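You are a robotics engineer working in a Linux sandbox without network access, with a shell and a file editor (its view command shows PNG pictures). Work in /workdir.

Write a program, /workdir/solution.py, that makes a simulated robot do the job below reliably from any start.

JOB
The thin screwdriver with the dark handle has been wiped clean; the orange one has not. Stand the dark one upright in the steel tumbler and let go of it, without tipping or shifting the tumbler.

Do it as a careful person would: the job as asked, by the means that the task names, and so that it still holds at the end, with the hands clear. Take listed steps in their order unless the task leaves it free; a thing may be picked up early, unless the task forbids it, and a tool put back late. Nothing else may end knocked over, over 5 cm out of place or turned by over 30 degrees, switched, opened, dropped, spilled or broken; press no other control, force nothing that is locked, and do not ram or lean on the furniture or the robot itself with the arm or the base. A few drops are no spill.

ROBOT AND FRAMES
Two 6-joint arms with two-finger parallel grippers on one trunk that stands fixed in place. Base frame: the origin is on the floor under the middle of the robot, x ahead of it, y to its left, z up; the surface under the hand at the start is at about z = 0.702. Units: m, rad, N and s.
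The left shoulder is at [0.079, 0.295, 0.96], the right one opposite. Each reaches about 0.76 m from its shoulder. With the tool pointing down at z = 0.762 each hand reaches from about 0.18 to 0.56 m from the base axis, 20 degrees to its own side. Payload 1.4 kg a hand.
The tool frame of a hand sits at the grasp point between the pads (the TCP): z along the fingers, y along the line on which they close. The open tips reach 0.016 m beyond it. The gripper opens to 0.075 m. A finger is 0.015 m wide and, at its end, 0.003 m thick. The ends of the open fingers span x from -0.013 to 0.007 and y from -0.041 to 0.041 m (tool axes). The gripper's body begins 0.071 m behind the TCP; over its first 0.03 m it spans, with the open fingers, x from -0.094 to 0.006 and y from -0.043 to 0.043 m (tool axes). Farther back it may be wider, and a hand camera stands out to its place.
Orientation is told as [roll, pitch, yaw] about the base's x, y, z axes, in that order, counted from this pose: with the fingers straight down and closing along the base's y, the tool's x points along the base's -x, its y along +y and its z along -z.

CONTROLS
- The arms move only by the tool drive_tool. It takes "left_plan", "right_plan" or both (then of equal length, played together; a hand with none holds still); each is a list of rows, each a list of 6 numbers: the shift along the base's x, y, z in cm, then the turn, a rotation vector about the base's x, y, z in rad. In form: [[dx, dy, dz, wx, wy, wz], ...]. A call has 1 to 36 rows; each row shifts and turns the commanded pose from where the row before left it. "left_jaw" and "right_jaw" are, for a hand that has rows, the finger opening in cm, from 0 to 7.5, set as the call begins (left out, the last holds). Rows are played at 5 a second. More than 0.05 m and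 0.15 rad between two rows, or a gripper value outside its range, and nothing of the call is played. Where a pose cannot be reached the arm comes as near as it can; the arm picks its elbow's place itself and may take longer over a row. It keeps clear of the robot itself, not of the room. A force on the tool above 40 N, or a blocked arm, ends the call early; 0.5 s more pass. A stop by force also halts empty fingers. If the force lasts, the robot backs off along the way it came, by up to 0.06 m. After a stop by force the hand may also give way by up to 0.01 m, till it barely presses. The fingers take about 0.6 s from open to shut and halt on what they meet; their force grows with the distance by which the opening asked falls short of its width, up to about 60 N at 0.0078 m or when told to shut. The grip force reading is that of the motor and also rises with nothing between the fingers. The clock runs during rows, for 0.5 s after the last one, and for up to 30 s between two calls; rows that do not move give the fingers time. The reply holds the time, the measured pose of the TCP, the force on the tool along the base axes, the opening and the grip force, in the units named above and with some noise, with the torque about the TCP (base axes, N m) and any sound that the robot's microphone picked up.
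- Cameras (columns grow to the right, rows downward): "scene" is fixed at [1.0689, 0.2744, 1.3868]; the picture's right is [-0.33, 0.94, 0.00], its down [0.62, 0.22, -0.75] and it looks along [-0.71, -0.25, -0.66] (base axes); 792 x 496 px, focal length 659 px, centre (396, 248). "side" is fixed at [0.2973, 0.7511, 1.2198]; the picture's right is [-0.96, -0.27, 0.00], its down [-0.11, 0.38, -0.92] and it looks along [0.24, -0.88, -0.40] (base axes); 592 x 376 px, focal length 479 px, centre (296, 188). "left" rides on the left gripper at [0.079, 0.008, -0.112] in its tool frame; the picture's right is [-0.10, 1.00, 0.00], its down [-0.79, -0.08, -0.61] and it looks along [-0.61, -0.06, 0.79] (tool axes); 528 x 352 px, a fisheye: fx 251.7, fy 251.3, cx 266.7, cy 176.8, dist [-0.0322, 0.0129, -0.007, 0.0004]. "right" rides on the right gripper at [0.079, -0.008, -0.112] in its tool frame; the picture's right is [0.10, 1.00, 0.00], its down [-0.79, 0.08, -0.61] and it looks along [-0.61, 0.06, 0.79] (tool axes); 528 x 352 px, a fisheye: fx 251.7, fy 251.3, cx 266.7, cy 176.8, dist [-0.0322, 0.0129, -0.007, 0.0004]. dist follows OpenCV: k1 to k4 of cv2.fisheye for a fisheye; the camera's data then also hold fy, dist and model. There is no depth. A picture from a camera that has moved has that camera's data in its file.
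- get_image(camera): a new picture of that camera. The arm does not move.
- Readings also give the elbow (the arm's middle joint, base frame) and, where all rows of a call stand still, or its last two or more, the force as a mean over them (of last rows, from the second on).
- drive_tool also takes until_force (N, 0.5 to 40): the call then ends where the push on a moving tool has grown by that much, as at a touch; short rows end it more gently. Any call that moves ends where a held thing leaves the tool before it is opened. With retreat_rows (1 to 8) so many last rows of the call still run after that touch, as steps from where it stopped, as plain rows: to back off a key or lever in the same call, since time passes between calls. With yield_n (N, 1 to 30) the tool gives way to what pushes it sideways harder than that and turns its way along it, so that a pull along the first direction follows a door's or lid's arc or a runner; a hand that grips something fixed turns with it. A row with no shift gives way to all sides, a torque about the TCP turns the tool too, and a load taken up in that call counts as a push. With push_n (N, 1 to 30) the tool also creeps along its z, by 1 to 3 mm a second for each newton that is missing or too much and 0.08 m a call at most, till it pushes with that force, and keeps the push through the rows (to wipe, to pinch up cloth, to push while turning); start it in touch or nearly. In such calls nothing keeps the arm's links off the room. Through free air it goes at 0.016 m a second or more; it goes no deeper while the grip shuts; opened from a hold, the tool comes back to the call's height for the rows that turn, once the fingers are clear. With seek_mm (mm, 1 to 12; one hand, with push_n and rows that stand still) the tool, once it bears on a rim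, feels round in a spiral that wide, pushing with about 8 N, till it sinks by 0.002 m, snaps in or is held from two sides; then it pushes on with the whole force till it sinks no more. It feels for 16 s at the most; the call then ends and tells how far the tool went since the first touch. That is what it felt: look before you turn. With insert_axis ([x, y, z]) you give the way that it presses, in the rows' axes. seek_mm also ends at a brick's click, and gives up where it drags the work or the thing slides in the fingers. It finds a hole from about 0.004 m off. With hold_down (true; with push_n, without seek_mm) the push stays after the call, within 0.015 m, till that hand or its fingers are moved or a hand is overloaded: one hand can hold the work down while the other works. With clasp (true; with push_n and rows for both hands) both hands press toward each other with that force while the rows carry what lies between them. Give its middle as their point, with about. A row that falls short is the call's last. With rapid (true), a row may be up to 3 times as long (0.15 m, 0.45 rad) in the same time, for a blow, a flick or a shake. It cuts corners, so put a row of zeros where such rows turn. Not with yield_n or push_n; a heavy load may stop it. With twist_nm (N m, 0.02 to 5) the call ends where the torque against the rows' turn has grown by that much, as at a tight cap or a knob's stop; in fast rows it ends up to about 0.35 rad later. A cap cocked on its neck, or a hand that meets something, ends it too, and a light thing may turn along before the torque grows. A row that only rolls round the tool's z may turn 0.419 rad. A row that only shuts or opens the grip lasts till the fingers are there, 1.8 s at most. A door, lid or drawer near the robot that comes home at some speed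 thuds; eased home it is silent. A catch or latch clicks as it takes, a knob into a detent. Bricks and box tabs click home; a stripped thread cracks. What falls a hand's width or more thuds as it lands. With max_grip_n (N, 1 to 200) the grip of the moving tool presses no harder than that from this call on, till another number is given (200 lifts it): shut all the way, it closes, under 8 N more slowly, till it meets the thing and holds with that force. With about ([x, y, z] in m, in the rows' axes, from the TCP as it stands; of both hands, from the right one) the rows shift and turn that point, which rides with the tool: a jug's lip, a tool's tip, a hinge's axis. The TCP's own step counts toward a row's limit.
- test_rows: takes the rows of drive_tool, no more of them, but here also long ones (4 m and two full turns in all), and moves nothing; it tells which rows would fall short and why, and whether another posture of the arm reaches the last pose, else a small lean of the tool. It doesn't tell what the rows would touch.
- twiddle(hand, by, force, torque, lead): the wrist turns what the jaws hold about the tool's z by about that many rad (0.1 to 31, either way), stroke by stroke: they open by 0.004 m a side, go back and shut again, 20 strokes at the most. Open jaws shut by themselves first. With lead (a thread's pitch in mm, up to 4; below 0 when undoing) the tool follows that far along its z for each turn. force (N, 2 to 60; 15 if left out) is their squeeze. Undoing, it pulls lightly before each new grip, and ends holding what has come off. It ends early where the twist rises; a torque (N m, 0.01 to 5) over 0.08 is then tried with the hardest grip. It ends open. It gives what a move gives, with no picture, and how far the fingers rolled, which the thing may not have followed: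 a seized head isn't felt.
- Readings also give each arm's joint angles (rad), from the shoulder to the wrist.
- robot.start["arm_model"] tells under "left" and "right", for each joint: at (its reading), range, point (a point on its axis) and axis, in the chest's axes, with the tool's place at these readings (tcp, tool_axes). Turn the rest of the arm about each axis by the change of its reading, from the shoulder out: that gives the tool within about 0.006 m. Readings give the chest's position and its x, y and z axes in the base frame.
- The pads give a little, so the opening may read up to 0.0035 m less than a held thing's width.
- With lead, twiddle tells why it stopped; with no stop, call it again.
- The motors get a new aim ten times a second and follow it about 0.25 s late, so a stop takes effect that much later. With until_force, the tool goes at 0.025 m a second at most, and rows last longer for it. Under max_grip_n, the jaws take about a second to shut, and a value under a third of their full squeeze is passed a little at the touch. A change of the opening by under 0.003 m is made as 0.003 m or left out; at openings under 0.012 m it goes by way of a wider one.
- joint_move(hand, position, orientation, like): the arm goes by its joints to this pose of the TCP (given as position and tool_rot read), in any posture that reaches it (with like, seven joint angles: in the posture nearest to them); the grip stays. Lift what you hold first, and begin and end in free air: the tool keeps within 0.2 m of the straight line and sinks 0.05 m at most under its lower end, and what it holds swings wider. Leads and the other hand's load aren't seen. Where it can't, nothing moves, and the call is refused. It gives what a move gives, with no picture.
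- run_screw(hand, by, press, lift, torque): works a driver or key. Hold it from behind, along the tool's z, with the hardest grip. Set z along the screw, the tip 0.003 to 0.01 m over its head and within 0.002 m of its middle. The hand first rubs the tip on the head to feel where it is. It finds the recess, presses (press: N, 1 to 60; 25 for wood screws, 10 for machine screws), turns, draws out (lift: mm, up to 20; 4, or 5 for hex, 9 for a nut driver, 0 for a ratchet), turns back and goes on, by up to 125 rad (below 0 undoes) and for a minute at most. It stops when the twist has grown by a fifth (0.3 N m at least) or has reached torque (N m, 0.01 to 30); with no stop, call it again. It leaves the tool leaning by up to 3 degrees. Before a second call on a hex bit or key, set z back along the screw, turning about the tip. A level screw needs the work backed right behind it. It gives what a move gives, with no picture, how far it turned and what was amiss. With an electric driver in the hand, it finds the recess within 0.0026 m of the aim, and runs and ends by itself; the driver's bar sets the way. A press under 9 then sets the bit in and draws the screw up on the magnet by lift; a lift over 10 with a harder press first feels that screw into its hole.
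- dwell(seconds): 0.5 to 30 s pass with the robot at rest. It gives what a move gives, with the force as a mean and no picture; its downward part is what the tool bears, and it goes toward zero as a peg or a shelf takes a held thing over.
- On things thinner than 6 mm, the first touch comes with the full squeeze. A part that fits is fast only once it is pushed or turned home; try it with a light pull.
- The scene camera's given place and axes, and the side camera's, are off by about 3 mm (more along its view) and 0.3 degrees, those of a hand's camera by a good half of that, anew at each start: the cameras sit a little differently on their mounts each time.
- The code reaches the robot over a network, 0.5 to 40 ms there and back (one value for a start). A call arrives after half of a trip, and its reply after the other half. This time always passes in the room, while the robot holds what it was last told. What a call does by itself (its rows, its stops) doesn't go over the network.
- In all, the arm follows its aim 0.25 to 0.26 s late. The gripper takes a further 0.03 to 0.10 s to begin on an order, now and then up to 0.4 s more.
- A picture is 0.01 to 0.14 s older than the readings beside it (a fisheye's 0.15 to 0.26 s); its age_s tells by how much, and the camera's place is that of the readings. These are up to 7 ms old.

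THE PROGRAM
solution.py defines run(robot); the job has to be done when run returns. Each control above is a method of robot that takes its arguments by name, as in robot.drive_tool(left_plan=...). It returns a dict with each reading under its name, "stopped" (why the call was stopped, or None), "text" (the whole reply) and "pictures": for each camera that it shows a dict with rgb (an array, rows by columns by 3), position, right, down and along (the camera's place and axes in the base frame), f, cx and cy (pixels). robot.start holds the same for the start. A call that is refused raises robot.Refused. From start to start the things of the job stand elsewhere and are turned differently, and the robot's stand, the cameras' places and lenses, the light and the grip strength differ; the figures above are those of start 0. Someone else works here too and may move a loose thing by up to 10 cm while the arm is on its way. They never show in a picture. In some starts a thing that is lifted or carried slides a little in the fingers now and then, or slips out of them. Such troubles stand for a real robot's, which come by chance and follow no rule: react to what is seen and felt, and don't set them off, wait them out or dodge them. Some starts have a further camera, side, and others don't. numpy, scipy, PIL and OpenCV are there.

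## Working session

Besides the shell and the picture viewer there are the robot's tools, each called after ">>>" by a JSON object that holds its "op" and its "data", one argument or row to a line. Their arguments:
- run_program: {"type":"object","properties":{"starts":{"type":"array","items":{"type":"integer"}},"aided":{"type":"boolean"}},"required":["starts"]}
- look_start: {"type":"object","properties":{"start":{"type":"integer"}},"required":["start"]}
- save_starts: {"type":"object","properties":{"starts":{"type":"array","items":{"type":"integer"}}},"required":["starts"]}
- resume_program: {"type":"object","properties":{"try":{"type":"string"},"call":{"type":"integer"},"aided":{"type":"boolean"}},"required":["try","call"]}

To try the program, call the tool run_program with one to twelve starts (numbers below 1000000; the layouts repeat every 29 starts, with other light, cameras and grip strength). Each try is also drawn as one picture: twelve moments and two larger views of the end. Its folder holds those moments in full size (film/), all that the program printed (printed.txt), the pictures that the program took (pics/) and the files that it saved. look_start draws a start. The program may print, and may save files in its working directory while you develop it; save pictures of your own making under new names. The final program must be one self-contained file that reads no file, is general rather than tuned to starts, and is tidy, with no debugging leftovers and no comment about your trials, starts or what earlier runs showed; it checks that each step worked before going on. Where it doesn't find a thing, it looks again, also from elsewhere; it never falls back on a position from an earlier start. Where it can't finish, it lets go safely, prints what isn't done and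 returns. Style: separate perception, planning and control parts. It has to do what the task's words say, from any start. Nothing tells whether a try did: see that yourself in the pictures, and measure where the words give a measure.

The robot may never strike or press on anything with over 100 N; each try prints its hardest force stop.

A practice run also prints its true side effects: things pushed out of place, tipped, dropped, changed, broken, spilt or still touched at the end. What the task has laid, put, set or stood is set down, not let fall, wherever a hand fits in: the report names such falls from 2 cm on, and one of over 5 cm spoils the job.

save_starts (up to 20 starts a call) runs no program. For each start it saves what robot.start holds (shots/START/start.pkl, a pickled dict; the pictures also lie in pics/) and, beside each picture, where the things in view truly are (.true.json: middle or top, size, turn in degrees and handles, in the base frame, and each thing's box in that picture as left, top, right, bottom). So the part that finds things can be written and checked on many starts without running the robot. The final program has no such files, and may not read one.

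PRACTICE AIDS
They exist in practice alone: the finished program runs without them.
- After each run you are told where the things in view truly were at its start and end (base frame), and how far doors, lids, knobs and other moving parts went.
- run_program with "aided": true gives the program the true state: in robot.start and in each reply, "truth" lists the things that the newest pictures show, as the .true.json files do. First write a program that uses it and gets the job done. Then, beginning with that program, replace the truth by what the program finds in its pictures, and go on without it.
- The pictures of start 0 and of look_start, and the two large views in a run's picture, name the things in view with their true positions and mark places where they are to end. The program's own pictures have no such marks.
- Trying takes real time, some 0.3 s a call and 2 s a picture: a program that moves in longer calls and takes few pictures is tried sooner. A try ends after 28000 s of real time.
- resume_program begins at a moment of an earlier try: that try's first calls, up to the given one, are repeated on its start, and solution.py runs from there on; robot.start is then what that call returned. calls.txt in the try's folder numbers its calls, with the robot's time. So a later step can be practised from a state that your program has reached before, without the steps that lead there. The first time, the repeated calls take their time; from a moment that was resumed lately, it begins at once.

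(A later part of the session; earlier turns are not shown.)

```bash
cd /workdir && cat src/b_perc.py
```

```text
# ----------------------------------------------------------------------------
# Perception
# ----------------------------------------------------------------------------

class View:
    """A picture together with the pose and the lens of its camera."""

    def __init__(self, picture):
        self.rgb = np.ascontiguousarray(picture["rgb"], dtype=np.uint8)
        self.position = np.array(picture["position"], float)
        axes = np.array([picture["right"], picture["down"], picture["along"]], float).T
        self.axes = Rotation.from_matrix(axes).as_matrix()
        self.focal = np.array([picture["f"], picture.get("fy", picture["f"])], float)
        self.centre = np.array([picture["cx"], picture["cy"]], float)
        self.fisheye = picture.get("model") == "fisheye"
        self.distortion = np.r_[np.asarray(picture["dist"])[::-1], 1.0] if self.fisheye else None
        self.usable = np.zeros(self.rgb.shape[:2], np.uint8)
        self.usable[2:-2, 2:-2] = 1
        if self.fisheye:
            rows, columns = np.indices(self.usable.shape)
            off_axis = np.hypot(columns - self.centre[0], rows - self.centre[1]) / self.focal[0]
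            self.usable[off_axis > 1.03] = 0

    def without(self, *solids):
        """The same view, blind where it shows these convex solids (each given by its corners)."""
        view = copy.copy(self)
        view.usable = self.usable.copy()
        for corners in solids:
            if ((corners - self.position) @ self.axes[:, 2]).min() > 0.01:
                outline = cv2.convexHull(np.clip(self.project(corners), -5000, 5000).astype(np.int32))
                cv2.fillConvexPoly(view.usable, outline, 0)
                cv2.polylines(view.usable, [outline], True, 0, 7)
        return view

    def moved(self, change):
        """The same picture with its camera shifted by change[:3] and turned by change[3:]."""
        view = copy.copy(self)
        view.position = self.position + change[:3]
        view.axes = Rotation.from_rotvec(change[3:]).as_matrix() @ self.axes
        return view

    def project(self, points):
        local = (points - self.position) @ self.axes
        if not self.fisheye:
            return self.centre + self.focal * local[..., :2] / np.maximum(local[..., 2:], 1e-3)
        radius = np.hypot(local[..., 0], local[..., 1]) + 1e-9
        angle = np.arctan2(radius, local[..., 2])
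        bent = angle * np.polyval(self.distortion, np.minimum(angle, 1.5) ** 2)
        return self.centre + self.focal * local[..., :2] * (bent / radius)[..., None]

    def sample(self, points):
        """Colours at a grid of points in space, and which of the points the picture covers."""
        pixels = np.clip(self.project(points), -9, 9999).astype(np.float32)
        colours = cv2.remap(self.rgb, pixels, None, cv2.INTER_LINEAR).astype(np.float32)
        return colours, cv2.remap(self.usable, pixels, None, cv2.INTER_NEAREST) > 0

    def steepness(self, points):
        """Sine of the angle at which the camera looks down on the points."""
        return unit(self.position - points)[..., 2]


def gripper_solids(opening):
    """The two fingers and the gripper's body, as corners in the tool frame."""
    finger = np.array([(0.007, 0, 0.017), (-0.01, 0, 0.017), (0.007, 0.004, 0.017), (0.008, 0, -0.06),
                       (0.008, 0.024, -0.06), (-0.094, 0, -0.053), (-0.094, 0.024, -0.053)])
    finger += [0, opening / 2, 0]
    body = np.array(list(itertools.product((0.009, -0.094), (-0.058, 0, 0.058), (-0.056, -0.16))))
    return finger, finger * [1, -1, 1], body


def tumbler_solid(rim):
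    ring = rim + (TUMBLER_RADIUS + 0.002) * heading(np.linspace(0, 2 * np.pi, 16))
    return np.vstack([ring, ring - (RIM_Z - TABLE_Z) * UP])


def level_grid(centre, z, half_size, step, yaw=0.0):
    """A square of points at height z; its columns run along the heading of yaw."""
    ticks = step * np.arange(-round(half_size / step), round(half_size / step) + 1)
    along, across = np.meshgrid(ticks, ticks)
    origin = np.array([centre[0], centre[1], z])
    return origin + along[..., None] * heading(yaw) + across[..., None] * heading(yaw + np.pi / 2)


def shifted(image, columns, rows):
    """The image as seen from so many (fractional) pixels farther on."""
    matrix = np.float32([[1, 0, -columns], [0, 1, -rows]])
    return cv2.warpAffine(image, matrix, image.shape[1::-1], borderMode=cv2.BORDER_REPLICATE)


def masked_blur(image, mask, sigma):
    weight = mask.astype(np.float32)
    total = cv2.GaussianBlur(weight, (0, 0), sigma) + 1e-6
    if image.ndim == 3:
        weight, total = weight[..., None], total[..., None]
    return cv2.GaussianBlur(image * weight, (0, 0), sigma) / total


WORK_CENTRE = np.array([0.53, -0.08])
WORK_HALF_SIZE = 0.5


class ClothMap:
    """A top-down map of the table cloth's print, in the frame of the scene camera.

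    Matching a picture against it gives the true pose of the camera that took it.
    """

    STEP = 0.002
    PATCH = 14

    def __init__(self, scene_view):
        self.points = level_grid(WORK_CENTRE, TABLE_Z, WORK_HALF_SIZE + 0.06, self.STEP)
        self.total = np.zeros(self.points.shape, np.float32)
        self.weight = np.zeros(self.points.shape[:2], np.float32)
        self.flat = np.zeros(self.points.shape[:2], np.uint8)
        self.depth = np.zeros(self.points.shape[:2], np.float32)
        self.add(scene_view)

    def pattern(self, view):
        """Band-passed colour of the cloth as seen in the view, and where it is seen."""
        colours, seen = view.sample(self.points)
        seen &= view.steepness(self.points) > 0.28
        red, green, blue = np.moveaxis(colours, -1, 0)
        level = red + green + blue + 90
        tones = np.stack([(green + blue - 2 * red) / level, 1.5 * (green - blue) / level,
                          0.25 * np.log(level)], -1)
        if seen.any():
            bright = (red > 2.2 * np.percentile(red[seen], 20) + 20).astype(np.uint8)
            bare = cv2.morphologyEx(bright, cv2.MORPH_OPEN, np.ones((13, 13), np.uint8))
            seen &= cv2.dilate(bare, np.ones((5, 5), np.uint8)) == 0
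        return (masked_blur(tones, seen, 0.8) - masked_blur(tones, seen, 6)) * seen[..., None], seen

    def add(self, view):
        pattern, seen = self.pattern(view)
        self.total += pattern
        self.weight += seen

    def matches(self, view, reach):
        """Where patches of the cloth lie by the view's pose, and where they lie in the map."""
        pattern, seen = self.pattern(view)
        mean = self.total / np.maximum(self.weight, 1)[..., None]
        half, window = self.PATCH, (2 * self.PATCH + 1,) * 2
        worthwhile = ((cv2.blur(seen.astype(np.float32), window) > 0.85)
                      & (cv2.blur(np.minimum(self.weight, 1), window) > 0.3)
                      & (cv2.blur((pattern[..., :2] ** 2).sum(-1), window) > 0.02 ** 2))
        wide = half + reach
        guessed, found = [], []
        for row, column in itertools.product(range(wide, len(mean) - wide, 10), repeat=2):
            if not worthwhile[row, column]:
                continue
            fit = cv2.matchTemplate(mean[row - wide:row + wide + 1, column - wide:column + wide + 1],
                                    pattern[row - half:row + half + 1, column - half:column + half + 1],
                                    cv2.TM_CCORR_NORMED)
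            _, best, _, (u, v) = cv2.minMaxLoc(fit)
            if best > 0.55 and 0 < u < 2 * reach and 0 < v < 2 * reach:
                offset = [u - reach + peak_offset(fit[v, u - 1:u + 2]),
                          v - reach + peak_offset(fit[v - 1:v + 2, u]), 0]
                guessed.append(self.points[row, column])
                found.append(self.points[row, column] + self.STEP * np.array(offset))
        return np.array(guessed), np.array(found)

    def register(self, view, reach=25):
        """The view with its camera's pose corrected, or None if too little cloth is recognised."""
        spread = np.repeat([0.02, 0.08], 3)
        change = np.zeros(6)
        for search in (reach, 6, 3):
            guessed, found = self.matches(view.moved(change), search)
            if len(found) < 15:
                return None
            current = view.moved(change)
            rays = (guessed - current.position) @ current.axes

            def misfit(trial):
                moved = view.moved(trial)
                aims = rays @ moved.axes.T
                hits = moved.position + aims * ((TABLE_Z - moved.position[2]) / aims[:, 2:])
                return (hits - found)[:, :2]

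            if search == reach:
                change = consensus(misfit, spread)
            for tolerance in (0.008, 0.004, 0.003):
                good = np.linalg.norm(misfit(change), axis=1) < tolerance
                change = least_squares(
                    lambda trial: np.r_[misfit(trial)[good].ravel() / 0.002, trial / spread], change).x
        if good.sum() < max(15, 0.5 * len(found)) or np.abs(change / spread).max() > 2.5:
            return None
        self.confirm(found[good])
        return view.moved(change)

    def cells(self, points):
        index = np.rint((points[..., :2] - self.points[0, 0, :2]) / self.STEP).astype(int)
        return np.moveaxis(np.clip(index, 0, len(self.points) - 1), -1, 0)

    def confirm(self, points):
        """Note that two views agree on level cloth at these points."""
        columns, rows = self.cells(points)
        self.flat[rows, columns] = 1

        def distance(mask):
            return self.STEP * cv2.distanceTransform(mask.astype(np.uint8), cv2.DIST_L2, 5)

        grown = distance(self.flat == 0) < 0.08
        table = distance(grown) > 0.065
        self.depth = distance(table) - distance(~table)

    def depth_inside(self, points):
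        """How far the points lie within the level cloth recognised so far (below 0: outside)."""
        columns, rows = self.cells(points)
        return self.depth[rows, columns]


def peak_offset(three):
    """Sub-pixel place of a peak, from its value and those of its two neighbours."""
    return 0.5 * (three[0] - three[2]) / (three[0] + three[2] - 2 * three[1] - 1e-9)


def consensus(misfit, spread, trials=400):
    """The small change of pose that most matches agree with (RANSAC, linearised)."""
    base = misfit(np.zeros(6))
    slope = np.stack([(misfit(1e-4 * axis) - base) / 1e-4 for axis in np.eye(6)], -1)
    picks = np.random.default_rng(0).integers(len(base), size=(trials, 3))
    a, b = slope[picks].reshape(trials, 6, 6), base[picks].reshape(trials, 6, 1)
    a_t = a.transpose(0, 2, 1)
    changes = -np.linalg.solve(a_t @ a + np.diag((0.003 / spread) ** 2), a_t @ b)[..., 0]
    errors = np.linalg.norm(base + np.einsum("nij,tj->tni", slope, changes), axis=-1)
    return changes[(errors < 0.006).sum(1).argmax()]


@dataclass
class Lying:
    """The screwdriver on the table: its middle, and the yaw from handle to tip."""
    middle: np.ndarray
    yaw: float
    score: float = 0.0

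    def point(self, from_butt):
        return self.middle + (from_butt - DRIVER_LENGTH / 2) * heading(self.yaw)


def colour_cues(view, points):
    """Log of red, likeness to the dark handle's brown, likeness to orange, and coverage."""
    colours, seen = view.sample(points)
    seen &= view.steepness(points) > 0.25
    if seen.sum() < 100:
        return np.zeros(seen.shape + (4,), np.float32)
    red, green, blue = np.moveaxis(np.log(colours + 8), -1, 0)
    warmth = masked_blur(red - green, seen, 1.0)
    grey = seen & (red < np.percentile(red[seen], 60)) & (np.abs(warmth) < 0.1)
    grey = grey if grey.any() else seen
    warmth -= np.median(warmth[grey])
    yellowness = masked_blur(green - blue, seen, 1.0) - np.median((green - blue)[grey])
    glow = np.exp(red - np.median(red[grey])) * (1 - np.exp(-warmth))
    orange = np.clip((glow - 0.8) / 0.3, 0, 1) * (warmth > 0.25) * (yellowness < 0.7 * warmth)
    brown = np.clip((warmth - 0.02) / 0.1, 0, 1) * np.clip((0.6 - warmth) / 0.1, 0, 1)
    brown *= np.clip((0.25 + 1.2 * warmth - yellowness) / 0.1, 0, 1)
    brown *= 1 - cv2.dilate(orange, np.ones((5, 5), np.uint8))
    return np.stack([red, brown * seen, orange * seen, seen], -1).astype(np.float32)


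def driver_likeness(cues, step, slack):
    """For each pixel, how well a screwdriver with its middle there and its tip to the right fits."""
    red, brown, _, seen = (np.ascontiguousarray(cue) for cue in np.moveaxis(cues, -1, 0))

    def smooth(image, length, width):
        return cv2.blur(image, (2 * round(length / step / 2) + 1, 2 * round(width / step / 2) + 1))

    def flanks(image, distance):
        return shifted(image, 0, distance / step), shifted(image, 0, -distance / step)

    def stretch(image, start, end):
        return shifted(smooth(image, end - start, 0), (start + end) / 2 / step, 0)

    line = smooth(red, 0.005, 0)
    ridge = np.clip((line - np.maximum(*flanks(line, 0.004))) / 0.25, -0.2, 1) * seen
    ridge *= np.minimum(*flanks(seen, 0.005))
    bar = smooth(brown, 0, 0.009) - np.mean(flanks(smooth(brown, 0, 0.005), 0.0135), 0)
    hump = smooth(red, 0.005, 0.009) - np.mean(flanks(smooth(red, 0.005, 0.003), 0.0115), 0)
    bar = 0.75 * bar + 0.25 * np.clip(hump / 0.3, -1, 1) * smooth(brown, 0, 0.009)
    butt, tip = -DRIVER_LENGTH / 2, DRIVER_LENGTH / 2
    collar = butt + HANDLE_LENGTH
    handle = stretch(bar, butt, collar) - 0.2 * np.maximum(stretch(bar, butt - 0.018, butt - 0.002), 0)
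    shaft = stretch(ridge, collar, tip) - 0.2 * np.maximum(stretch(ridge, tip + 0.002, tip + 0.018), 0)
    shaft = cv2.dilate(shaft, np.ones((2 * slack + 1, 1), np.uint8))
    return 0.3 * (handle + shaft) + 0.4 * np.minimum(handle, shaft)


def best_driver_fit(cues, points, step, yaws, slack, allowed=None):
    """The best fit over all pixels of a top-down grid and the given yaws."""
    size = len(cues)
    middle = ((size - 1) / 2,) * 2
    best = None
    for yaw in yaws:
        matrix = cv2.getRotationMatrix2D(middle, np.degrees(yaw), 1)
        likeness = driver_likeness(cv2.warpAffine(cues, matrix, (size, size)), step, slack)
        mask = None if allowed is None else cv2.warpAffine(allowed, matrix, (size, size))
        _, score, _, (column, row) = cv2.minMaxLoc(likeness, mask)
        if best is None or score > best.score:
            offset = (column - middle[0]) * heading(yaw) + (row - middle[1]) * heading(yaw + np.pi / 2)
            best = Lying(points[size // 2, size // 2] + step * offset, wrap(yaw), score)
    return best


def find_driver(view, may_lie_at, centre=WORK_CENTRE, half_size=WORK_HALF_SIZE):
    """The most likely place of the dark screwdriver on the table, in one view."""
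    step = 0.0014
    points = level_grid(centre, AXIS_Z, half_size, step)
    allowed = may_lie_at(points).astype(np.uint8)
    rough = best_driver_fit(colour_cues(view, points), points, step, np.radians(range(0, 360, 5)), 1, allowed)
    step = 0.0008
    points = level_grid(rough.middle, AXIS_Z, 0.11, step)
    near = (np.linalg.norm(points - rough.middle, axis=-1) < 0.012).astype(np.uint8)
    yaws = rough.yaw + np.radians(np.arange(-6, 6.1, 0.75))
    return best_driver_fit(colour_cues(view, points), points, step, yaws, 0, near)


def find_tumbler(view, may_stand_at, centre=WORK_CENTRE, half_size=WORK_HALF_SIZE):
    """The middle of the tumbler's rim, found as a thin bright ring, and how well the ring fits."""
    step = 0.00125
    points = level_grid(centre, RIM_Z, half_size, step)
    colours, seen = view.sample(points)
    seen = cv2.erode((seen & (view.steepness(points) > 0.15)).astype(np.float32), np.ones((9, 9)))
    level = cv2.GaussianBlur(np.log(colours[..., 0] + 12), (0, 0), 0.7)
    slope_y, slope_x = np.gradient(level)
    strength = cv2.GaussianBlur(slope_x ** 2 + slope_y ** 2, (0, 0), 1.2) + 0.03 ** 2
    grain = [cv2.GaussianBlur(part, (0, 0), 1.2) / strength
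             for part in (slope_x ** 2 - slope_y ** 2, 2 * slope_x * slope_y)]
    angles = np.linspace(0, np.pi, 24, endpoint=False)
    total, count = np.zeros_like(level), np.zeros_like(level)
    for angle in angles:
        x, y, _ = heading(angle) / step
        beside = np.maximum(shifted(level, 0.004 * x, 0.004 * y), shifted(level, -0.004 * x, -0.004 * y))
        ridge = np.clip((level - beside) / 0.3, 0, 1)
        tangent = grain[0] * float(np.cos(2 * angle)) + grain[1] * float(np.sin(2 * angle))
        evidence = 0.5 * (ridge + tangent) * seen
        for radius in (RIM_RADIUS, -RIM_RADIUS):
            total += shifted(evidence, radius * x, radius * y)
            count += shifted(seen, radius * x, radius * y)
    likeness = cv2.GaussianBlur(total / np.maximum(count, 1.4 * len(angles)), (0, 0), 0.7)
    _, score, _, (column, row) = cv2.minMaxLoc(likeness, may_stand_at(points).astype(np.uint8))
    return points[row, column], score


def find_orange_things(view):
    """Points on whatever orange lies on the table: the other screwdriver, to be kept clear of."""
    step = 0.002
    points = level_grid(WORK_CENTRE, AXIS_Z + 0.003, WORK_HALF_SIZE, step)
    orange = (colour_cues(view, points)[..., 2] > 0.5).astype(np.uint8)
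    count, labels = cv2.connectedComponents(cv2.morphologyEx(orange, cv2.MORPH_CLOSE, np.ones((3, 3))))
    found = [np.zeros((0, 3))]
    for label in range(1, count):
        blob = points[labels == label]
        if 0.0004 < len(blob) * step ** 2 < 0.004:
            spreads, directions = np.linalg.eigh(np.cov(blob.T))
            if 0.03 < np.sqrt(12 * spreads[2]) < 0.1:
                found.append(blob.mean(0) + np.linspace(-0.06, 0.06, 7)[:, None] * directions[:, 2])
    return np.vstack(found)


class LapTable:
    """The front edge of the raised lap table, voted for by every view of its bright top."""

    STEP = 0.004
    NORMALS = heading(np.radians(np.arange(90, 270, 1.0)))
    OFFSETS = np.arange(-0.5, 0.1, STEP)

    def __init__(self):
        self.votes = np.zeros((len(self.NORMALS), len(self.OFFSETS) - 1), np.float32)
        self.normal, self.offset = None, None

    def add(self, view, weight=1.0):
        points = level_grid(WORK_CENTRE + [0.2, -0.1], LAP_TABLE_Z, 0.6, self.STEP)
        colours, seen = view.sample(points)
        seen &= view.steepness(points) > 0.12
        red, green, _ = np.moveaxis(colours, -1, 0)
        top = (seen & (red > 165) & (green > 175) & (green > 0.93 * red)).astype(np.uint8)
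        top = cv2.morphologyEx(top, cv2.MORPH_CLOSE, np.ones((3, 3)))
        top = cv2.morphologyEx(top, cv2.MORPH_OPEN, np.ones((5, 5))).astype(np.float32)
        dark = (seen & (cv2.blur(red, (5, 5)) < 115)).astype(np.float32)
        border = (top > cv2.erode(top, np.ones((3, 3)))) & (cv2.erode(seen.astype(np.uint8), np.ones((5, 5))) > 0)
        for votes, normal in zip(self.votes, self.NORMALS):
            x, y, _ = normal / self.STEP
            facing = (border & (shifted(top, -0.012 * x, -0.012 * y) > 0.5)
                      & (shifted(top, 0.012 * x, 0.012 * y) < 0.5) & (shifted(dark, 0.07 * x, 0.07 * y) > 0.5))
            offsets = (points[facing][:, :2] - WORK_CENTRE) @ normal[:2]
            votes += weight * self.STEP / np.abs(normal).sum() * np.histogram(offsets, self.OFFSETS)[0]
        _, length, _, (column, row) = cv2.minMaxLoc(3 * cv2.blur(cv2.blur(self.votes, (3, 1)), (1, 3)))
        if length > 0.2:
            self.normal, self.offset = self.NORMALS[row], self.OFFSETS[column] + self.STEP / 2

    @property
    def found(self):
        return self.normal is not None

    def ahead(self, points):
        """How far the points lie in front of the edge, on the robot's side."""
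        if not self.found:
            return np.full(points.shape[:-1], 1.0)
        return (points[..., :2] - WORK_CENTRE) @ self.normal[:2] - self.offset


class World:
    """What is known of the table and the things on it."""

    DRIVER_THRESHOLD = 0.5
    TUMBLER_THRESHOLD = 0.4

    def __init__(self, scene_view):
        self.cloth = ClothMap(scene_view)
        self.lap_table = LapTable()
        self.lap_table.add(scene_view, weight=2.0)
        self.rim = None
        self.orange = np.zeros((0, 3))

    def extend_maps(self, view):
        self.cloth.add(view)
        self.lap_table.add(view)

    def on_table(self, points, leeway):
        return (self.cloth.depth_inside(points) > -leeway) & (self.lap_table.ahead(points) > -0.05)

    def hide_tumbler(self, view):
        return view if self.rim is None else view.without(tumbler_solid(self.rim))

    def spot_tumbler(self, views, centre=WORK_CENTRE, half_size=WORK_HALF_SIZE):
        """Update the tumbler's place from the view that shows it best; False if none does."""
        fits = [find_tumbler(view, lambda points: self.on_table(points, 0.15), centre, half_size) for view in views]
        rim, score = max(fits, key=lambda fit: fit[1])
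        if score > self.TUMBLER_THRESHOLD:
            self.rim = rim
        return score > self.TUMBLER_THRESHOLD

    def spot_driver(self, view, centre=WORK_CENTRE, half_size=WORK_HALF_SIZE):
        """The dark screwdriver as it lies in this view, or None."""
        lying = find_driver(self.hide_tumbler(view), lambda points: self.on_table(points, 0.1), centre, half_size)
        return lying if lying.score > self.DRIVER_THRESHOLD else None

    def spot_orange(self, views):
        """Update the orange screwdriver's place, keeping the old one where no view shows it."""
        points = np.vstack([find_orange_things(self.hide_tumbler(view)) for view in views])
        points = points[self.on_table(points, 0.15)]
        if len(points):
            self.orange = points
```

```bash
cd /workdir && cat src/c_plan.py
```

```text
# ----------------------------------------------------------------------------
# Planning
# ----------------------------------------------------------------------------

class Kinematics:
    """One arm's geometry, and a running estimate of how far it truly is from its readings."""

    JOINTS = [0, 1, 3, 4, 5, 6]
    # The posture in which every joint's axis lies along an axis of the base.
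    SQUARE = np.array([0, 0, 1, 1, 1, 0]) * np.pi / 2

    def __init__(self, start, hand):
        model = start["arm_model"][hand]
        origin, chest = np.array(start["chest position"]), np.array(start["chest axes"])
        self.limits = np.array(model["range"])[self.JOINTS]
        self.at = np.array(model["at"])[self.JOINTS]
        self.points = np.array(model["point"])[self.JOINTS] @ chest + origin
        self.axes = unit(np.array(model["axis"])[self.JOINTS] @ chest)
        self.tcp = np.array(model["tcp"]) @ chest + origin
        self.tool = Rotation.from_matrix((np.array(model["tool_axes"]) @ chest).T).as_matrix()
        self.tcp, self.tool, self.points, self.axes = self.chain(self.SQUARE)
        self.at = self.SQUARE
        # Offsets of the six joints, then the shift from the base frame to the map's frame.
        self.error = np.zeros(9)
        self.covariance = np.diag(np.array([0.015, 0.015, 0.02, 0.04, 0.04, 0.04, 0.008, 0.008, 0.005]) ** 2)

    def chain(self, joints):
        """TCP, tool axes, and each joint's point and axis, for one posture or a stack of them."""
        rotation = np.broadcast_to(np.eye(3), joints.shape[:-1] + (3, 3))
        shift = np.zeros(joints.shape[:-1] + (3,))
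        points, axes = [], []
        for i, (point, axis) in enumerate(zip(self.points, self.axes)):
            points.append(rotation @ point + shift)
            axes.append(rotation @ axis)
            rotation = rotation @ turn(axis, joints[..., i] - self.at[i])
            shift = points[-1] - rotation @ point
        return rotation @ self.tcp + shift, rotation @ self.tool, np.stack(points, -2), np.stack(axes, -2)

    def forward(self, joints):
        """As chain, but where the arm truly is at these readings."""
        tcp, tool, points, axes = self.chain(joints + self.error[:6])
        return tcp + self.error[6:], tool, points + self.error[6:], axes

    def inverse(self, tcp, tool):
        """Readings that truly bring the tool to the pose(s), elbow up; NaN where there are none."""
        base, shoulder, elbow, wrist, side, roll = self.points
        centre = roll + self.axes[5] * ((side - roll) @ self.axes[5])
        goal = tcp - self.error[6:] + tool @ (self.tool.T @ (centre - self.tcp)) - base
        azimuth = np.arctan2(goal[..., 1], goal[..., 0])
        rest = turn(UP, -azimuth) @ tool @ self.tool.T
        pitch = np.arctan2(rest[..., 0, 2], rest[..., 2, 2])
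        sway = -np.arcsin(np.clip(rest[..., 1, 2], -1, 1))
        twist = np.arctan2(rest[..., 1, 0], rest[..., 1, 1])

        def planar(vector):
            return vector[2] + 1j * vector[0]

        upper, fore = planar(elbow - shoulder), planar(wrist - elbow)
        span = (goal[..., 2] + 1j * np.hypot(goal[..., 0], goal[..., 1]) - planar(shoulder - base)
                - np.exp(1j * pitch) * planar(centre - wrist))
        cosine = (abs(span) ** 2 - abs(upper) ** 2 - abs(fore) ** 2) / (2 * abs(upper * fore))
        bend = np.arccos(np.clip(cosine, -1, 1)) - np.angle(fore / upper)
        lift = np.angle(span / (upper + np.exp(1j * bend) * fore))
        turns = np.stack([azimuth, lift, bend, wrap(pitch - lift - bend), sway, twist], -1)
        joints = self.SQUARE + turns * np.sign(self.axes.sum(1)) - self.error[:6]
        possible = (np.abs(cosine) < 0.998) & (self.slack(joints).min(-1) > 0.02)
        return np.where(possible[..., None], joints, np.nan)

    def slack(self, joints):
        return np.minimum(joints - self.limits[:, 0], self.limits[:, 1] - joints)

    def strain(self, joints):
        """A cost for postures near a joint's limit or near full stretch."""
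        near_limit = (np.maximum(0.25 - self.slack(joints), 0) / 0.2) ** 2
        return near_limit.sum(-1) + (np.maximum(0.9 - joints[..., 2], 0) / 0.45) ** 2

    def learn(self, joints, true_tcp, true_tool):
        """Take in a measured pose of the tool (an iterated Kalman update)."""
        prior = self.error
        covariance = self.covariance + np.diag(np.repeat([0.008, 0.0015], [6, 3]) ** 2)
        noise = np.diag(np.repeat([0.0006, 0.002], 3) ** 2)
        for _ in range(3):
            tcp, tool, points, axes = self.forward(joints)
            slope = np.block([[np.cross(axes, tcp - points).T, np.eye(3)], [axes.T, np.zeros((3, 3))]])
            miss = np.r_[true_tcp - tcp, rotation_vector(true_tool @ tool.T)]
            gain = covariance @ slope.T @ np.linalg.inv(slope @ covariance @ slope.T + noise)
            self.error = prior + gain @ (miss + slope @ (self.error - prior))
        self.covariance = covariance - gain @ slope @ covariance


@dataclass
class Held:
    """The screwdriver in the tool frame: the end of its handle and its direction to the tip."""
    butt: np.ndarray
    direction: np.ndarray

    def point(self, from_butt):
        return self.butt + np.multiply.outer(from_butt, self.direction)


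def hand_spheres(opening, held=None):
    """Spheres (x, y, z, radius in the tool frame) round the hand and what it holds."""
    half = opening / 2
    finger = np.array([(-0.001, half + 0.002, 0.011, 0.006), (-0.006, half + 0.004, -0.008, 0.012),
                       (-0.012, half + 0.008, -0.032, 0.018), (-0.008, half + 0.01, -0.056, 0.016),
                       (-0.045, half + 0.01, -0.056, 0.017), (-0.085, half + 0.01, -0.062, 0.012),
                       (-0.016, 0.024, -0.08, 0.025), (-0.072, 0.024, -0.085, 0.026)])
    motor = [(-0.044, 0, z, 0.033) for z in (-0.11, -0.14, -0.17, -0.2)]
    camera = [(0.02, 0, -0.122, 0.012), (0.05, 0, -0.122, 0.012), (0.085, 0, -0.122, 0.022)]
    spheres = [finger, finger * [1, -1, 1, 1], motor, camera]
    if held is not None:
        spheres.append(np.c_[held.point(np.linspace(0.005, DRIVER_LENGTH, 7)), [0.008] * 4 + [0.004] * 3])
    return np.vstack(spheres)


def arm_spheres(kinematics, joints, hand):
    """Centres and radii of spheres round the arm, then round the hand, for a stack of postures."""
    tcp, tool, points, axes = kinematics.forward(joints)
    shoulder, elbow, wrist, side = (points[:, i] for i in (1, 2, 3, 4))
    outward = axes[:, 4] * np.sign(kinematics.axes[4, 0])
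    links = [shoulder + part * (elbow - shoulder) for part in (0.5, 0.75, 1)]
    links += [elbow + part * (wrist - elbow) for part in (0.2, 0.4, 0.6, 0.8, 1)] + [side + 0.022 * outward]
    centres = np.concatenate([np.stack(links, 1), tcp[:, None] + hand[:, :3] @ tool.transpose(0, 2, 1)], 1)
    return centres, np.r_[[0.05] * 7, 0.042, 0.04, hand[:, 3]]


def corner_distance(*gaps):
    """Signed distance to a box-like solid, from the gaps along directions square to one another."""
    gaps = np.stack(np.broadcast_arrays(*gaps))
    return np.linalg.norm(np.maximum(gaps, 0), axis=0) + np.minimum(gaps.max(0), 0)


@dataclass
class Space:
    """What one arm has to keep clear of."""
    kinematics: Kinematics
    world: World
    other_arm: tuple

    def gaps(self, centres):
        """Distance from each centre to the nearest obstacle other than the table, less a margin."""
        x, y, z = np.moveaxis(centres, -1, 0)
        gaps = [corner_distance(x - 0.16, np.abs(y) - 0.43, np.abs(z - 0.838) - 0.03) - 0.012]
        if self.world.rim is not None:
            aside = np.hypot(x - self.world.rim[0], y - self.world.rim[1])
            gaps.append(corner_distance(aside - TUMBLER_RADIUS, z - RIM_Z) - 0.008)
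        ahead = self.world.lap_table.ahead(centres)
        gaps.append(corner_distance(ahead - 0.025, np.abs(z - LAP_TABLE_Z + 0.018) - 0.02) - 0.008)
        gaps.append(corner_distance(ahead + 0.06, z - LAP_TABLE_Z - 0.04))
        for point in self.world.orange:
            gaps.append(np.linalg.norm(centres - point, axis=-1) - 0.014)
        if self.other_arm is not None:
            gaps.append((cdist(centres.reshape(-1, 3), self.other_arm[0]) - self.other_arm[1])
                        .min(1).reshape(z.shape) - 0.02)
        return np.min(gaps, 0)

    def clearance(self, joints, hand, at_table=False):
        """For each posture, the room left round the arm, and a cost for reaching low over unknown ground."""
        centres, radii = arm_spheres(self.kinematics, joints, hand)
        height = centres[..., 2] - radii - TABLE_Z
        room = (self.gaps(centres) - radii).min(1)
        room = np.minimum(room, height.min(1) + (0.03 if at_table else 0.0))
        unknown = np.clip(radii - self.world.cloth.depth_inside(centres), 0, 0.05) * (height < 0.12)
        return room, unknown.max(1) / 0.05

    def cost(self, joints, hand, at_table=False):
        """How awkward or tight each posture is; infinite where it cannot be taken."""
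        cost = np.full(len(joints), np.inf)
        valid = np.isfinite(joints).all(1)
        if valid.any():
            room, unknown = self.clearance(joints[valid], hand, at_table)
            tight = 3 * (np.maximum(0.025 - room, 0) / 0.025) ** 2
            cost[valid] = np.where(room < 0, np.inf, self.kinematics.strain(joints[valid]) + tight + 0.5 * unknown)
        return cost


JOINT_WEIGHTS = np.array([1.0, 1.0, 0.8, 0.5, 0.4, 0.25])


def joint_distance(a, b):
    return np.linalg.norm((a - b) * JOINT_WEIGHTS, axis=-1)


def plan_path(space, start, goal, opening, held=None):
    """Postures to pass through from start to goal, as short and as clear as can be found; or None."""
    hand = hand_spheres(opening, held)
    parts = np.linspace(0, 1, 14)[:, None]
    ends, _ = space.clearance(np.array([start, goal]), hand)
    least = min(0.0, ends.min() - 0.002)
    wanted = np.clip(ends, 0.0, 0.03)
    random = np.random.default_rng(0)
    limits = space.kinematics.limits

    def rate(routes):
        legs = routes[:, :-1, None] + parts * np.diff(routes, axis=1)[:, :, None]
        joints = legs.reshape(-1, 6)
        room = space.clearance(joints, hand)[0].reshape(len(routes), -1)
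        ample = np.minimum(0.03, np.minimum(wanted[0] + 0.15 * joint_distance(joints, start),
                                            wanted[1] + 0.15 * joint_distance(joints, goal)))
        cost = 60 * np.maximum(ample.reshape(room.shape) - room, 0).max(1)
        if held is not None:
            tcp, tool, _, _ = space.kinematics.forward(joints)
            over_table = space.world.cloth.depth_inside(tcp + tool @ held.point(0.05)).reshape(room.shape)
            cost += 10 * np.maximum(0.04 - over_table, 0).mean(1)
        cost += joint_distance(routes[:, 1:], routes[:, :-1]).sum(1)
        return np.where(room.min(1) < least, 100 - 100 * room.min(1), cost)

    best = start + np.linspace(0, 1, 4)[:, None] * (goal - start)
    best_cost = rate(best[None])[0]
    for spread in (0.15, 0.4, 0.25, 0.6, 0.2, 0.1, 0.05):
        if best_cost < joint_distance(start, goal) + 0.15:
            break
        routes = np.repeat(best[None], 120, 0)
        routes[:, 1:3] += spread * (0.8 * random.normal(size=(120, 1, 6)) + 0.4 * random.normal(size=(120, 2, 6)))
        routes[:, 1:3] = np.clip(routes[:, 1:3], np.maximum(limits[:, 0] + 0.1, [-9, -9, 0.5, -9, -9, -9]),
                                 limits[:, 1] - 0.1)
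        costs = rate(routes)
        if costs.min() < best_cost:
            best, best_cost = routes[costs.argmin()], costs.min()
    return best if best_cost < 100 else None


def pitched_tool(azimuth, pitch):
    """Tool axes with the fingers raised from straight down by pitch, toward the azimuth."""
    return turn(UP, azimuth) @ turn(np.array([0.0, -1.0, 0.0]), pitch) @ TOOL_DOWN


def combinations(*ranges):
    return [values.ravel() for values in np.meshgrid(*ranges, indexing="ij")]


CAMERA_IN_TOOL = np.array([0.079, 0.0, -0.112])


def aim_camera(tool, target, distance, slant):
    """The TCP from which the camera sees the target at this distance, slant off the tool's z."""
    sight = np.stack([-np.sin(slant), np.zeros_like(slant), np.cos(slant)], -1)
    return target - (tool @ (CAMERA_IN_TOOL + np.asarray(distance)[..., None] * sight)[..., None])[..., 0]


def azimuth_from(kinematics, point):
    offset = point - kinematics.points[0]
    return np.arctan2(offset[1], offset[0])


def plan_survey(space, start, target):
    """A posture above all things on the table from which the camera looks down at the target."""
    swing, pitch, distance = combinations(np.radians(np.arange(-60, 61, 20)), np.radians(np.arange(-10, 51, 10)),
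                                          np.arange(0.3, 0.56, 0.04))
    tool = pitched_tool(azimuth_from(space.kinematics, target) + swing, pitch)
    tcp = aim_camera(tool, target, distance, np.radians(16) + 0 * pitch)
    joints = space.kinematics.inverse(tcp, tool)
    lowest = RIM_Z + 0.07 if space.world.lap_table.found else LAP_TABLE_Z + 0.04
    cost = space.cost(joints, hand_spheres(OPEN)) + np.where(tcp[:, 2] < lowest, np.inf, 0)
    cost += 4 * distance + np.abs(pitch) + 0.3 * np.abs(swing) + 0.3 * np.nan_to_num(joint_distance(joints, start))
    return joints[cost.argmin()], cost.min()


OPEN = 0.075
GRASP_OPENING = 0.04
PINCH_FROM_BUTT = 0.02
TIP_CLEARANCE = 0.0015


@dataclass
class Grip:
    """A pose of the tool on the lying screwdriver, in a frame at its middle with x toward its tip."""
    tcp: np.ndarray
    tool: np.ndarray
    cost: float

    @classmethod
    def of(cls, lean, roll, tip_on_camera_side, from_butt):
        """The fingers lean toward the tip by lean and are rolled about the handle by roll."""
        tool = turn(heading(0.0), roll) @ pitched_tool(0.0, lean)
        if tip_on_camera_side:
            tool = tool @ turn(UP, np.pi)
        corners = np.array(list(itertools.product((-0.005, 0.005), (-0.011, 0.011), (0.016,))))
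        depth = (AXIS_Z - TABLE_Z - TIP_CLEARANCE + (corners @ tool[2]).min()) / tool[2, 2]
        tcp = (from_butt - DRIVER_LENGTH / 2) * heading(0.0) - depth * tool[:, 2]
        return cls(tcp, tool, (roll / np.radians(12)) ** 2)

    def pose(self, middle, yaw):
        spin = turn(UP, yaw)
        return middle + spin @ self.tcp, spin @ self.tool

    def held(self):
        return Held(self.tool.T @ (-DRIVER_LENGTH / 2 * heading(0.0) - self.tcp), self.tool[0].copy())


# With these grips the screwdriver can be stood up: its tip ends down and the camera clear of the table.
STANDING_GRIPS = [Grip.of(np.radians(lean), np.radians(roll), True, PINCH_FROM_BUTT)
                  for lean in (10, 15, 20, 25, 30) for roll in (0, -10, 10)]
# These only serve to lay it down again in a better direction.
TURNING_GRIPS = [Grip.of(np.radians(lean), np.radians(roll), side, 0.03)
                 for side, leans in ((True, range(-40, 31, 10)), (False, range(-30, 41, 10)))
                 for lean in leans for roll in (0, -10, 10, -20, 20)]


def grip_cost(space, grip, middle, yaw):
    """The cost of taking this grip on screwdrivers lying at a stack of places."""
    tcp, tool = grip.pose(middle, yaw)
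    hand = hand_spheres(GRASP_OPENING)
    low = space.cost(space.kinematics.inverse(tcp, tool), hand, at_table=True)
    high = space.cost(space.kinematics.inverse(tcp + LIFT * UP, tool), hand)
    return grip.cost + np.maximum(low, high)


LIFT = 0.04


def plan_close_look(space, grip, lying):
    """A posture with the tool turned as for the grip, from which the whole screwdriver is seen."""
    tcp, tool = grip.pose(lying.middle, lying.yaw)
    distance, slant = combinations(np.arange(0.2, 0.31, 0.02), np.radians(np.arange(8, 37, 4)))
    places = aim_camera(tool, lying.middle, distance, slant)
    joints = space.kinematics.inverse(places, np.broadcast_to(tool, (len(places), 3, 3)))
    cost = space.cost(joints, hand_spheres(OPEN)) + 10 * np.linalg.norm(places - tcp, axis=1)
    cost += ((slant - np.radians(18)) / np.radians(10)) ** 2 + np.where(places[:, 2] < tcp[2] + LIFT, np.inf, 0)
    if np.isfinite(cost.min()):
        return joints[cost.argmin()]
    return space.kinematics.inverse(tcp + LIFT * UP, tool)


@dataclass
class Placement:
    """The tool's pose with the tip on the tumbler's floor, and how far to rise to clear the rim."""
    tcp: np.ndarray
    tool: np.ndarray
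    cost: float
    RISE = RIM_Z - TUMBLER_FLOOR_Z + 0.025


def plan_placement(space, held):
    """Stand the tip in the middle of the tumbler, the handle leaning a little toward the hand."""
    swing, tilt = combinations(np.radians(np.arange(-50, 51, 10)), np.radians(np.arange(0, 17, 2)))
    lean = np.arctan2(held.direction[2], held.direction[0])
    tool = pitched_tool(azimuth_from(space.kinematics, space.world.rim) + swing, np.pi / 2 - lean + tilt)
    tcp = np.r_[space.world.rim[:2], TUMBLER_FLOOR_Z] - tool @ held.point(DRIVER_LENGTH)
    hand = hand_spheres(RELEASE_OPENING)
    away_from_rim = hand[hand[:, 2] < -0.04]
    low = space.cost(space.kinematics.inverse(tcp, tool), away_from_rim)
    high = space.cost(space.kinematics.inverse(tcp + Placement.RISE * UP, tool), hand)
    cost = np.maximum(low, high) + ((tilt - np.radians(8)) / np.radians(6)) ** 2 + swing ** 2
    cost += ((lean - np.radians(25)) / np.radians(15)) ** 2
    best = cost.argmin()
    return Placement(tcp[best], tool[best], cost[best])


RELEASE_OPENING = 0.04


def plan_tumbler_look(space, held, placement):
    """A posture close to the one above the tumbler, from which the camera sees the rim and the cloth."""
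    azimuth = np.arctan2(placement.tool[1, 2], placement.tool[0, 2])
    swing, pitch, distance, slant = combinations(np.radians([0, -15, 15, -30, 30]), np.radians(np.arange(25, 61, 5)),
                                                 np.arange(0.2, 0.41, 0.025), np.radians([14, 18, 22]))
    tool = pitched_tool(azimuth + swing, pitch)
    tcp = aim_camera(tool, space.world.rim, distance, slant)
    joints = space.kinematics.inverse(tcp, tool)
    cost = space.cost(joints, hand_spheres(0.02, held)) + 8 * distance + 2 * np.abs(swing)
    cost += ((pitch - np.radians(42)) / np.radians(15)) ** 2 + ((pitch + slant - np.radians(55)) / np.radians(15)) ** 2
    return joints[cost.argmin()] if np.isfinite(cost.min()) else None


@dataclass
class Pick:
    """Which hand takes the screwdriver and how; with a spot, it is only laid down there."""
    hand: str
    grip: Grip
    cost: float
    spot: Lying = None


def free_spots(space):
    """Places and directions in which the screwdriver may be laid, well inside the table and clear."""
    grid = level_grid(WORK_CENTRE, AXIS_Z, 0.4, 0.04).reshape(-1, 3)
    grid = grid[space.world.cloth.depth_inside(grid) > 0.03]
    index, yaw = combinations(np.arange(len(grid)), np.radians(np.arange(0, 360, 15)))
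    along = grid[index, None] + np.linspace(-0.07, 0.07, 5)[:, None] * heading(yaw)[:, None]
    room = np.minimum(replace(space, other_arm=None).gaps(along), space.world.cloth.depth_inside(along)).min(1)
    room = np.minimum(room, space.world.lap_table.ahead(along).min(1) - 0.05)
    free = room > 0.015
    return grid[index][free], yaw[free], 2 * (np.maximum(0.06 - room[free], 0) / 0.045) ** 2


def plan_pick(spaces, lying, turning_cost=3.0):
    """The best way to go on: a grip that lets it be stood up, or else one to lay it better first."""
    here = lying.middle[None], np.array([lying.yaw])
    standing = [(hand, grip, plan_placement(space, grip.held()).cost)
                for hand, space in spaces.items() for grip in STANDING_GRIPS]
    standing = [option for option in standing if np.isfinite(option[2])]
    picks = [Pick(hand, grip, cost + grip_cost(spaces[hand], grip, *here)[0]) for hand, grip, cost in standing]
    if not picks:
        return None
    best = min(picks, key=lambda pick: pick.cost)
    if best.cost > turning_cost + min(cost for _, _, cost in standing):
        middles, yaws, afterwards = free_spots(spaces[best.hand])
        afterwards += np.min([cost + grip_cost(spaces[hand], grip, middles, yaws)
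                              for hand, grip, cost in standing if grip.cost == 0], 0)
        afterwards += 3 * np.linalg.norm(middles - lying.middle, axis=1) + 0.2 * np.abs(wrap(yaws - lying.yaw))
        first = [Pick(hand, grip, grip_cost(space, grip, *here)[0] + 2 * (1 + grip.tool[2, 2]))
                 for hand, space in spaces.items() for grip in TURNING_GRIPS]
        for pick in sorted(first, key=lambda pick: pick.cost)[:14]:
            costs = pick.cost + turning_cost + afterwards + grip_cost(spaces[pick.hand], pick.grip, middles, yaws)
            if len(costs) and costs.min() < best.cost:
                best = replace(pick, cost=costs.min(), spot=Lying(middles[costs.argmin()], yaws[costs.argmin()]))
    return best if np.isfinite(best.cost) else None


def plan_park(space, start):
    """A posture out to the arm's own side, high above the table."""
    side = np.sign(space.kinematics.points[0, 1])
    azimuth, radius, z = combinations(side * np.radians([20, 35, 50]), [0.2, 0.25], [1.03, 1.08])
    tcp = space.kinematics.points[0] * [1, 1, 0] + radius[:, None] * heading(azimuth) + z[:, None] * UP
    joints = space.kinematics.inverse(tcp, pitched_tool(azimuth, np.radians(15)))
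    cost = space.cost(joints, hand_spheres(OPEN)) + np.abs(side * azimuth - np.radians(35))
    return joints[(cost + 0.1 * np.nan_to_num(joint_distance(joints, start))).argmin()]
```

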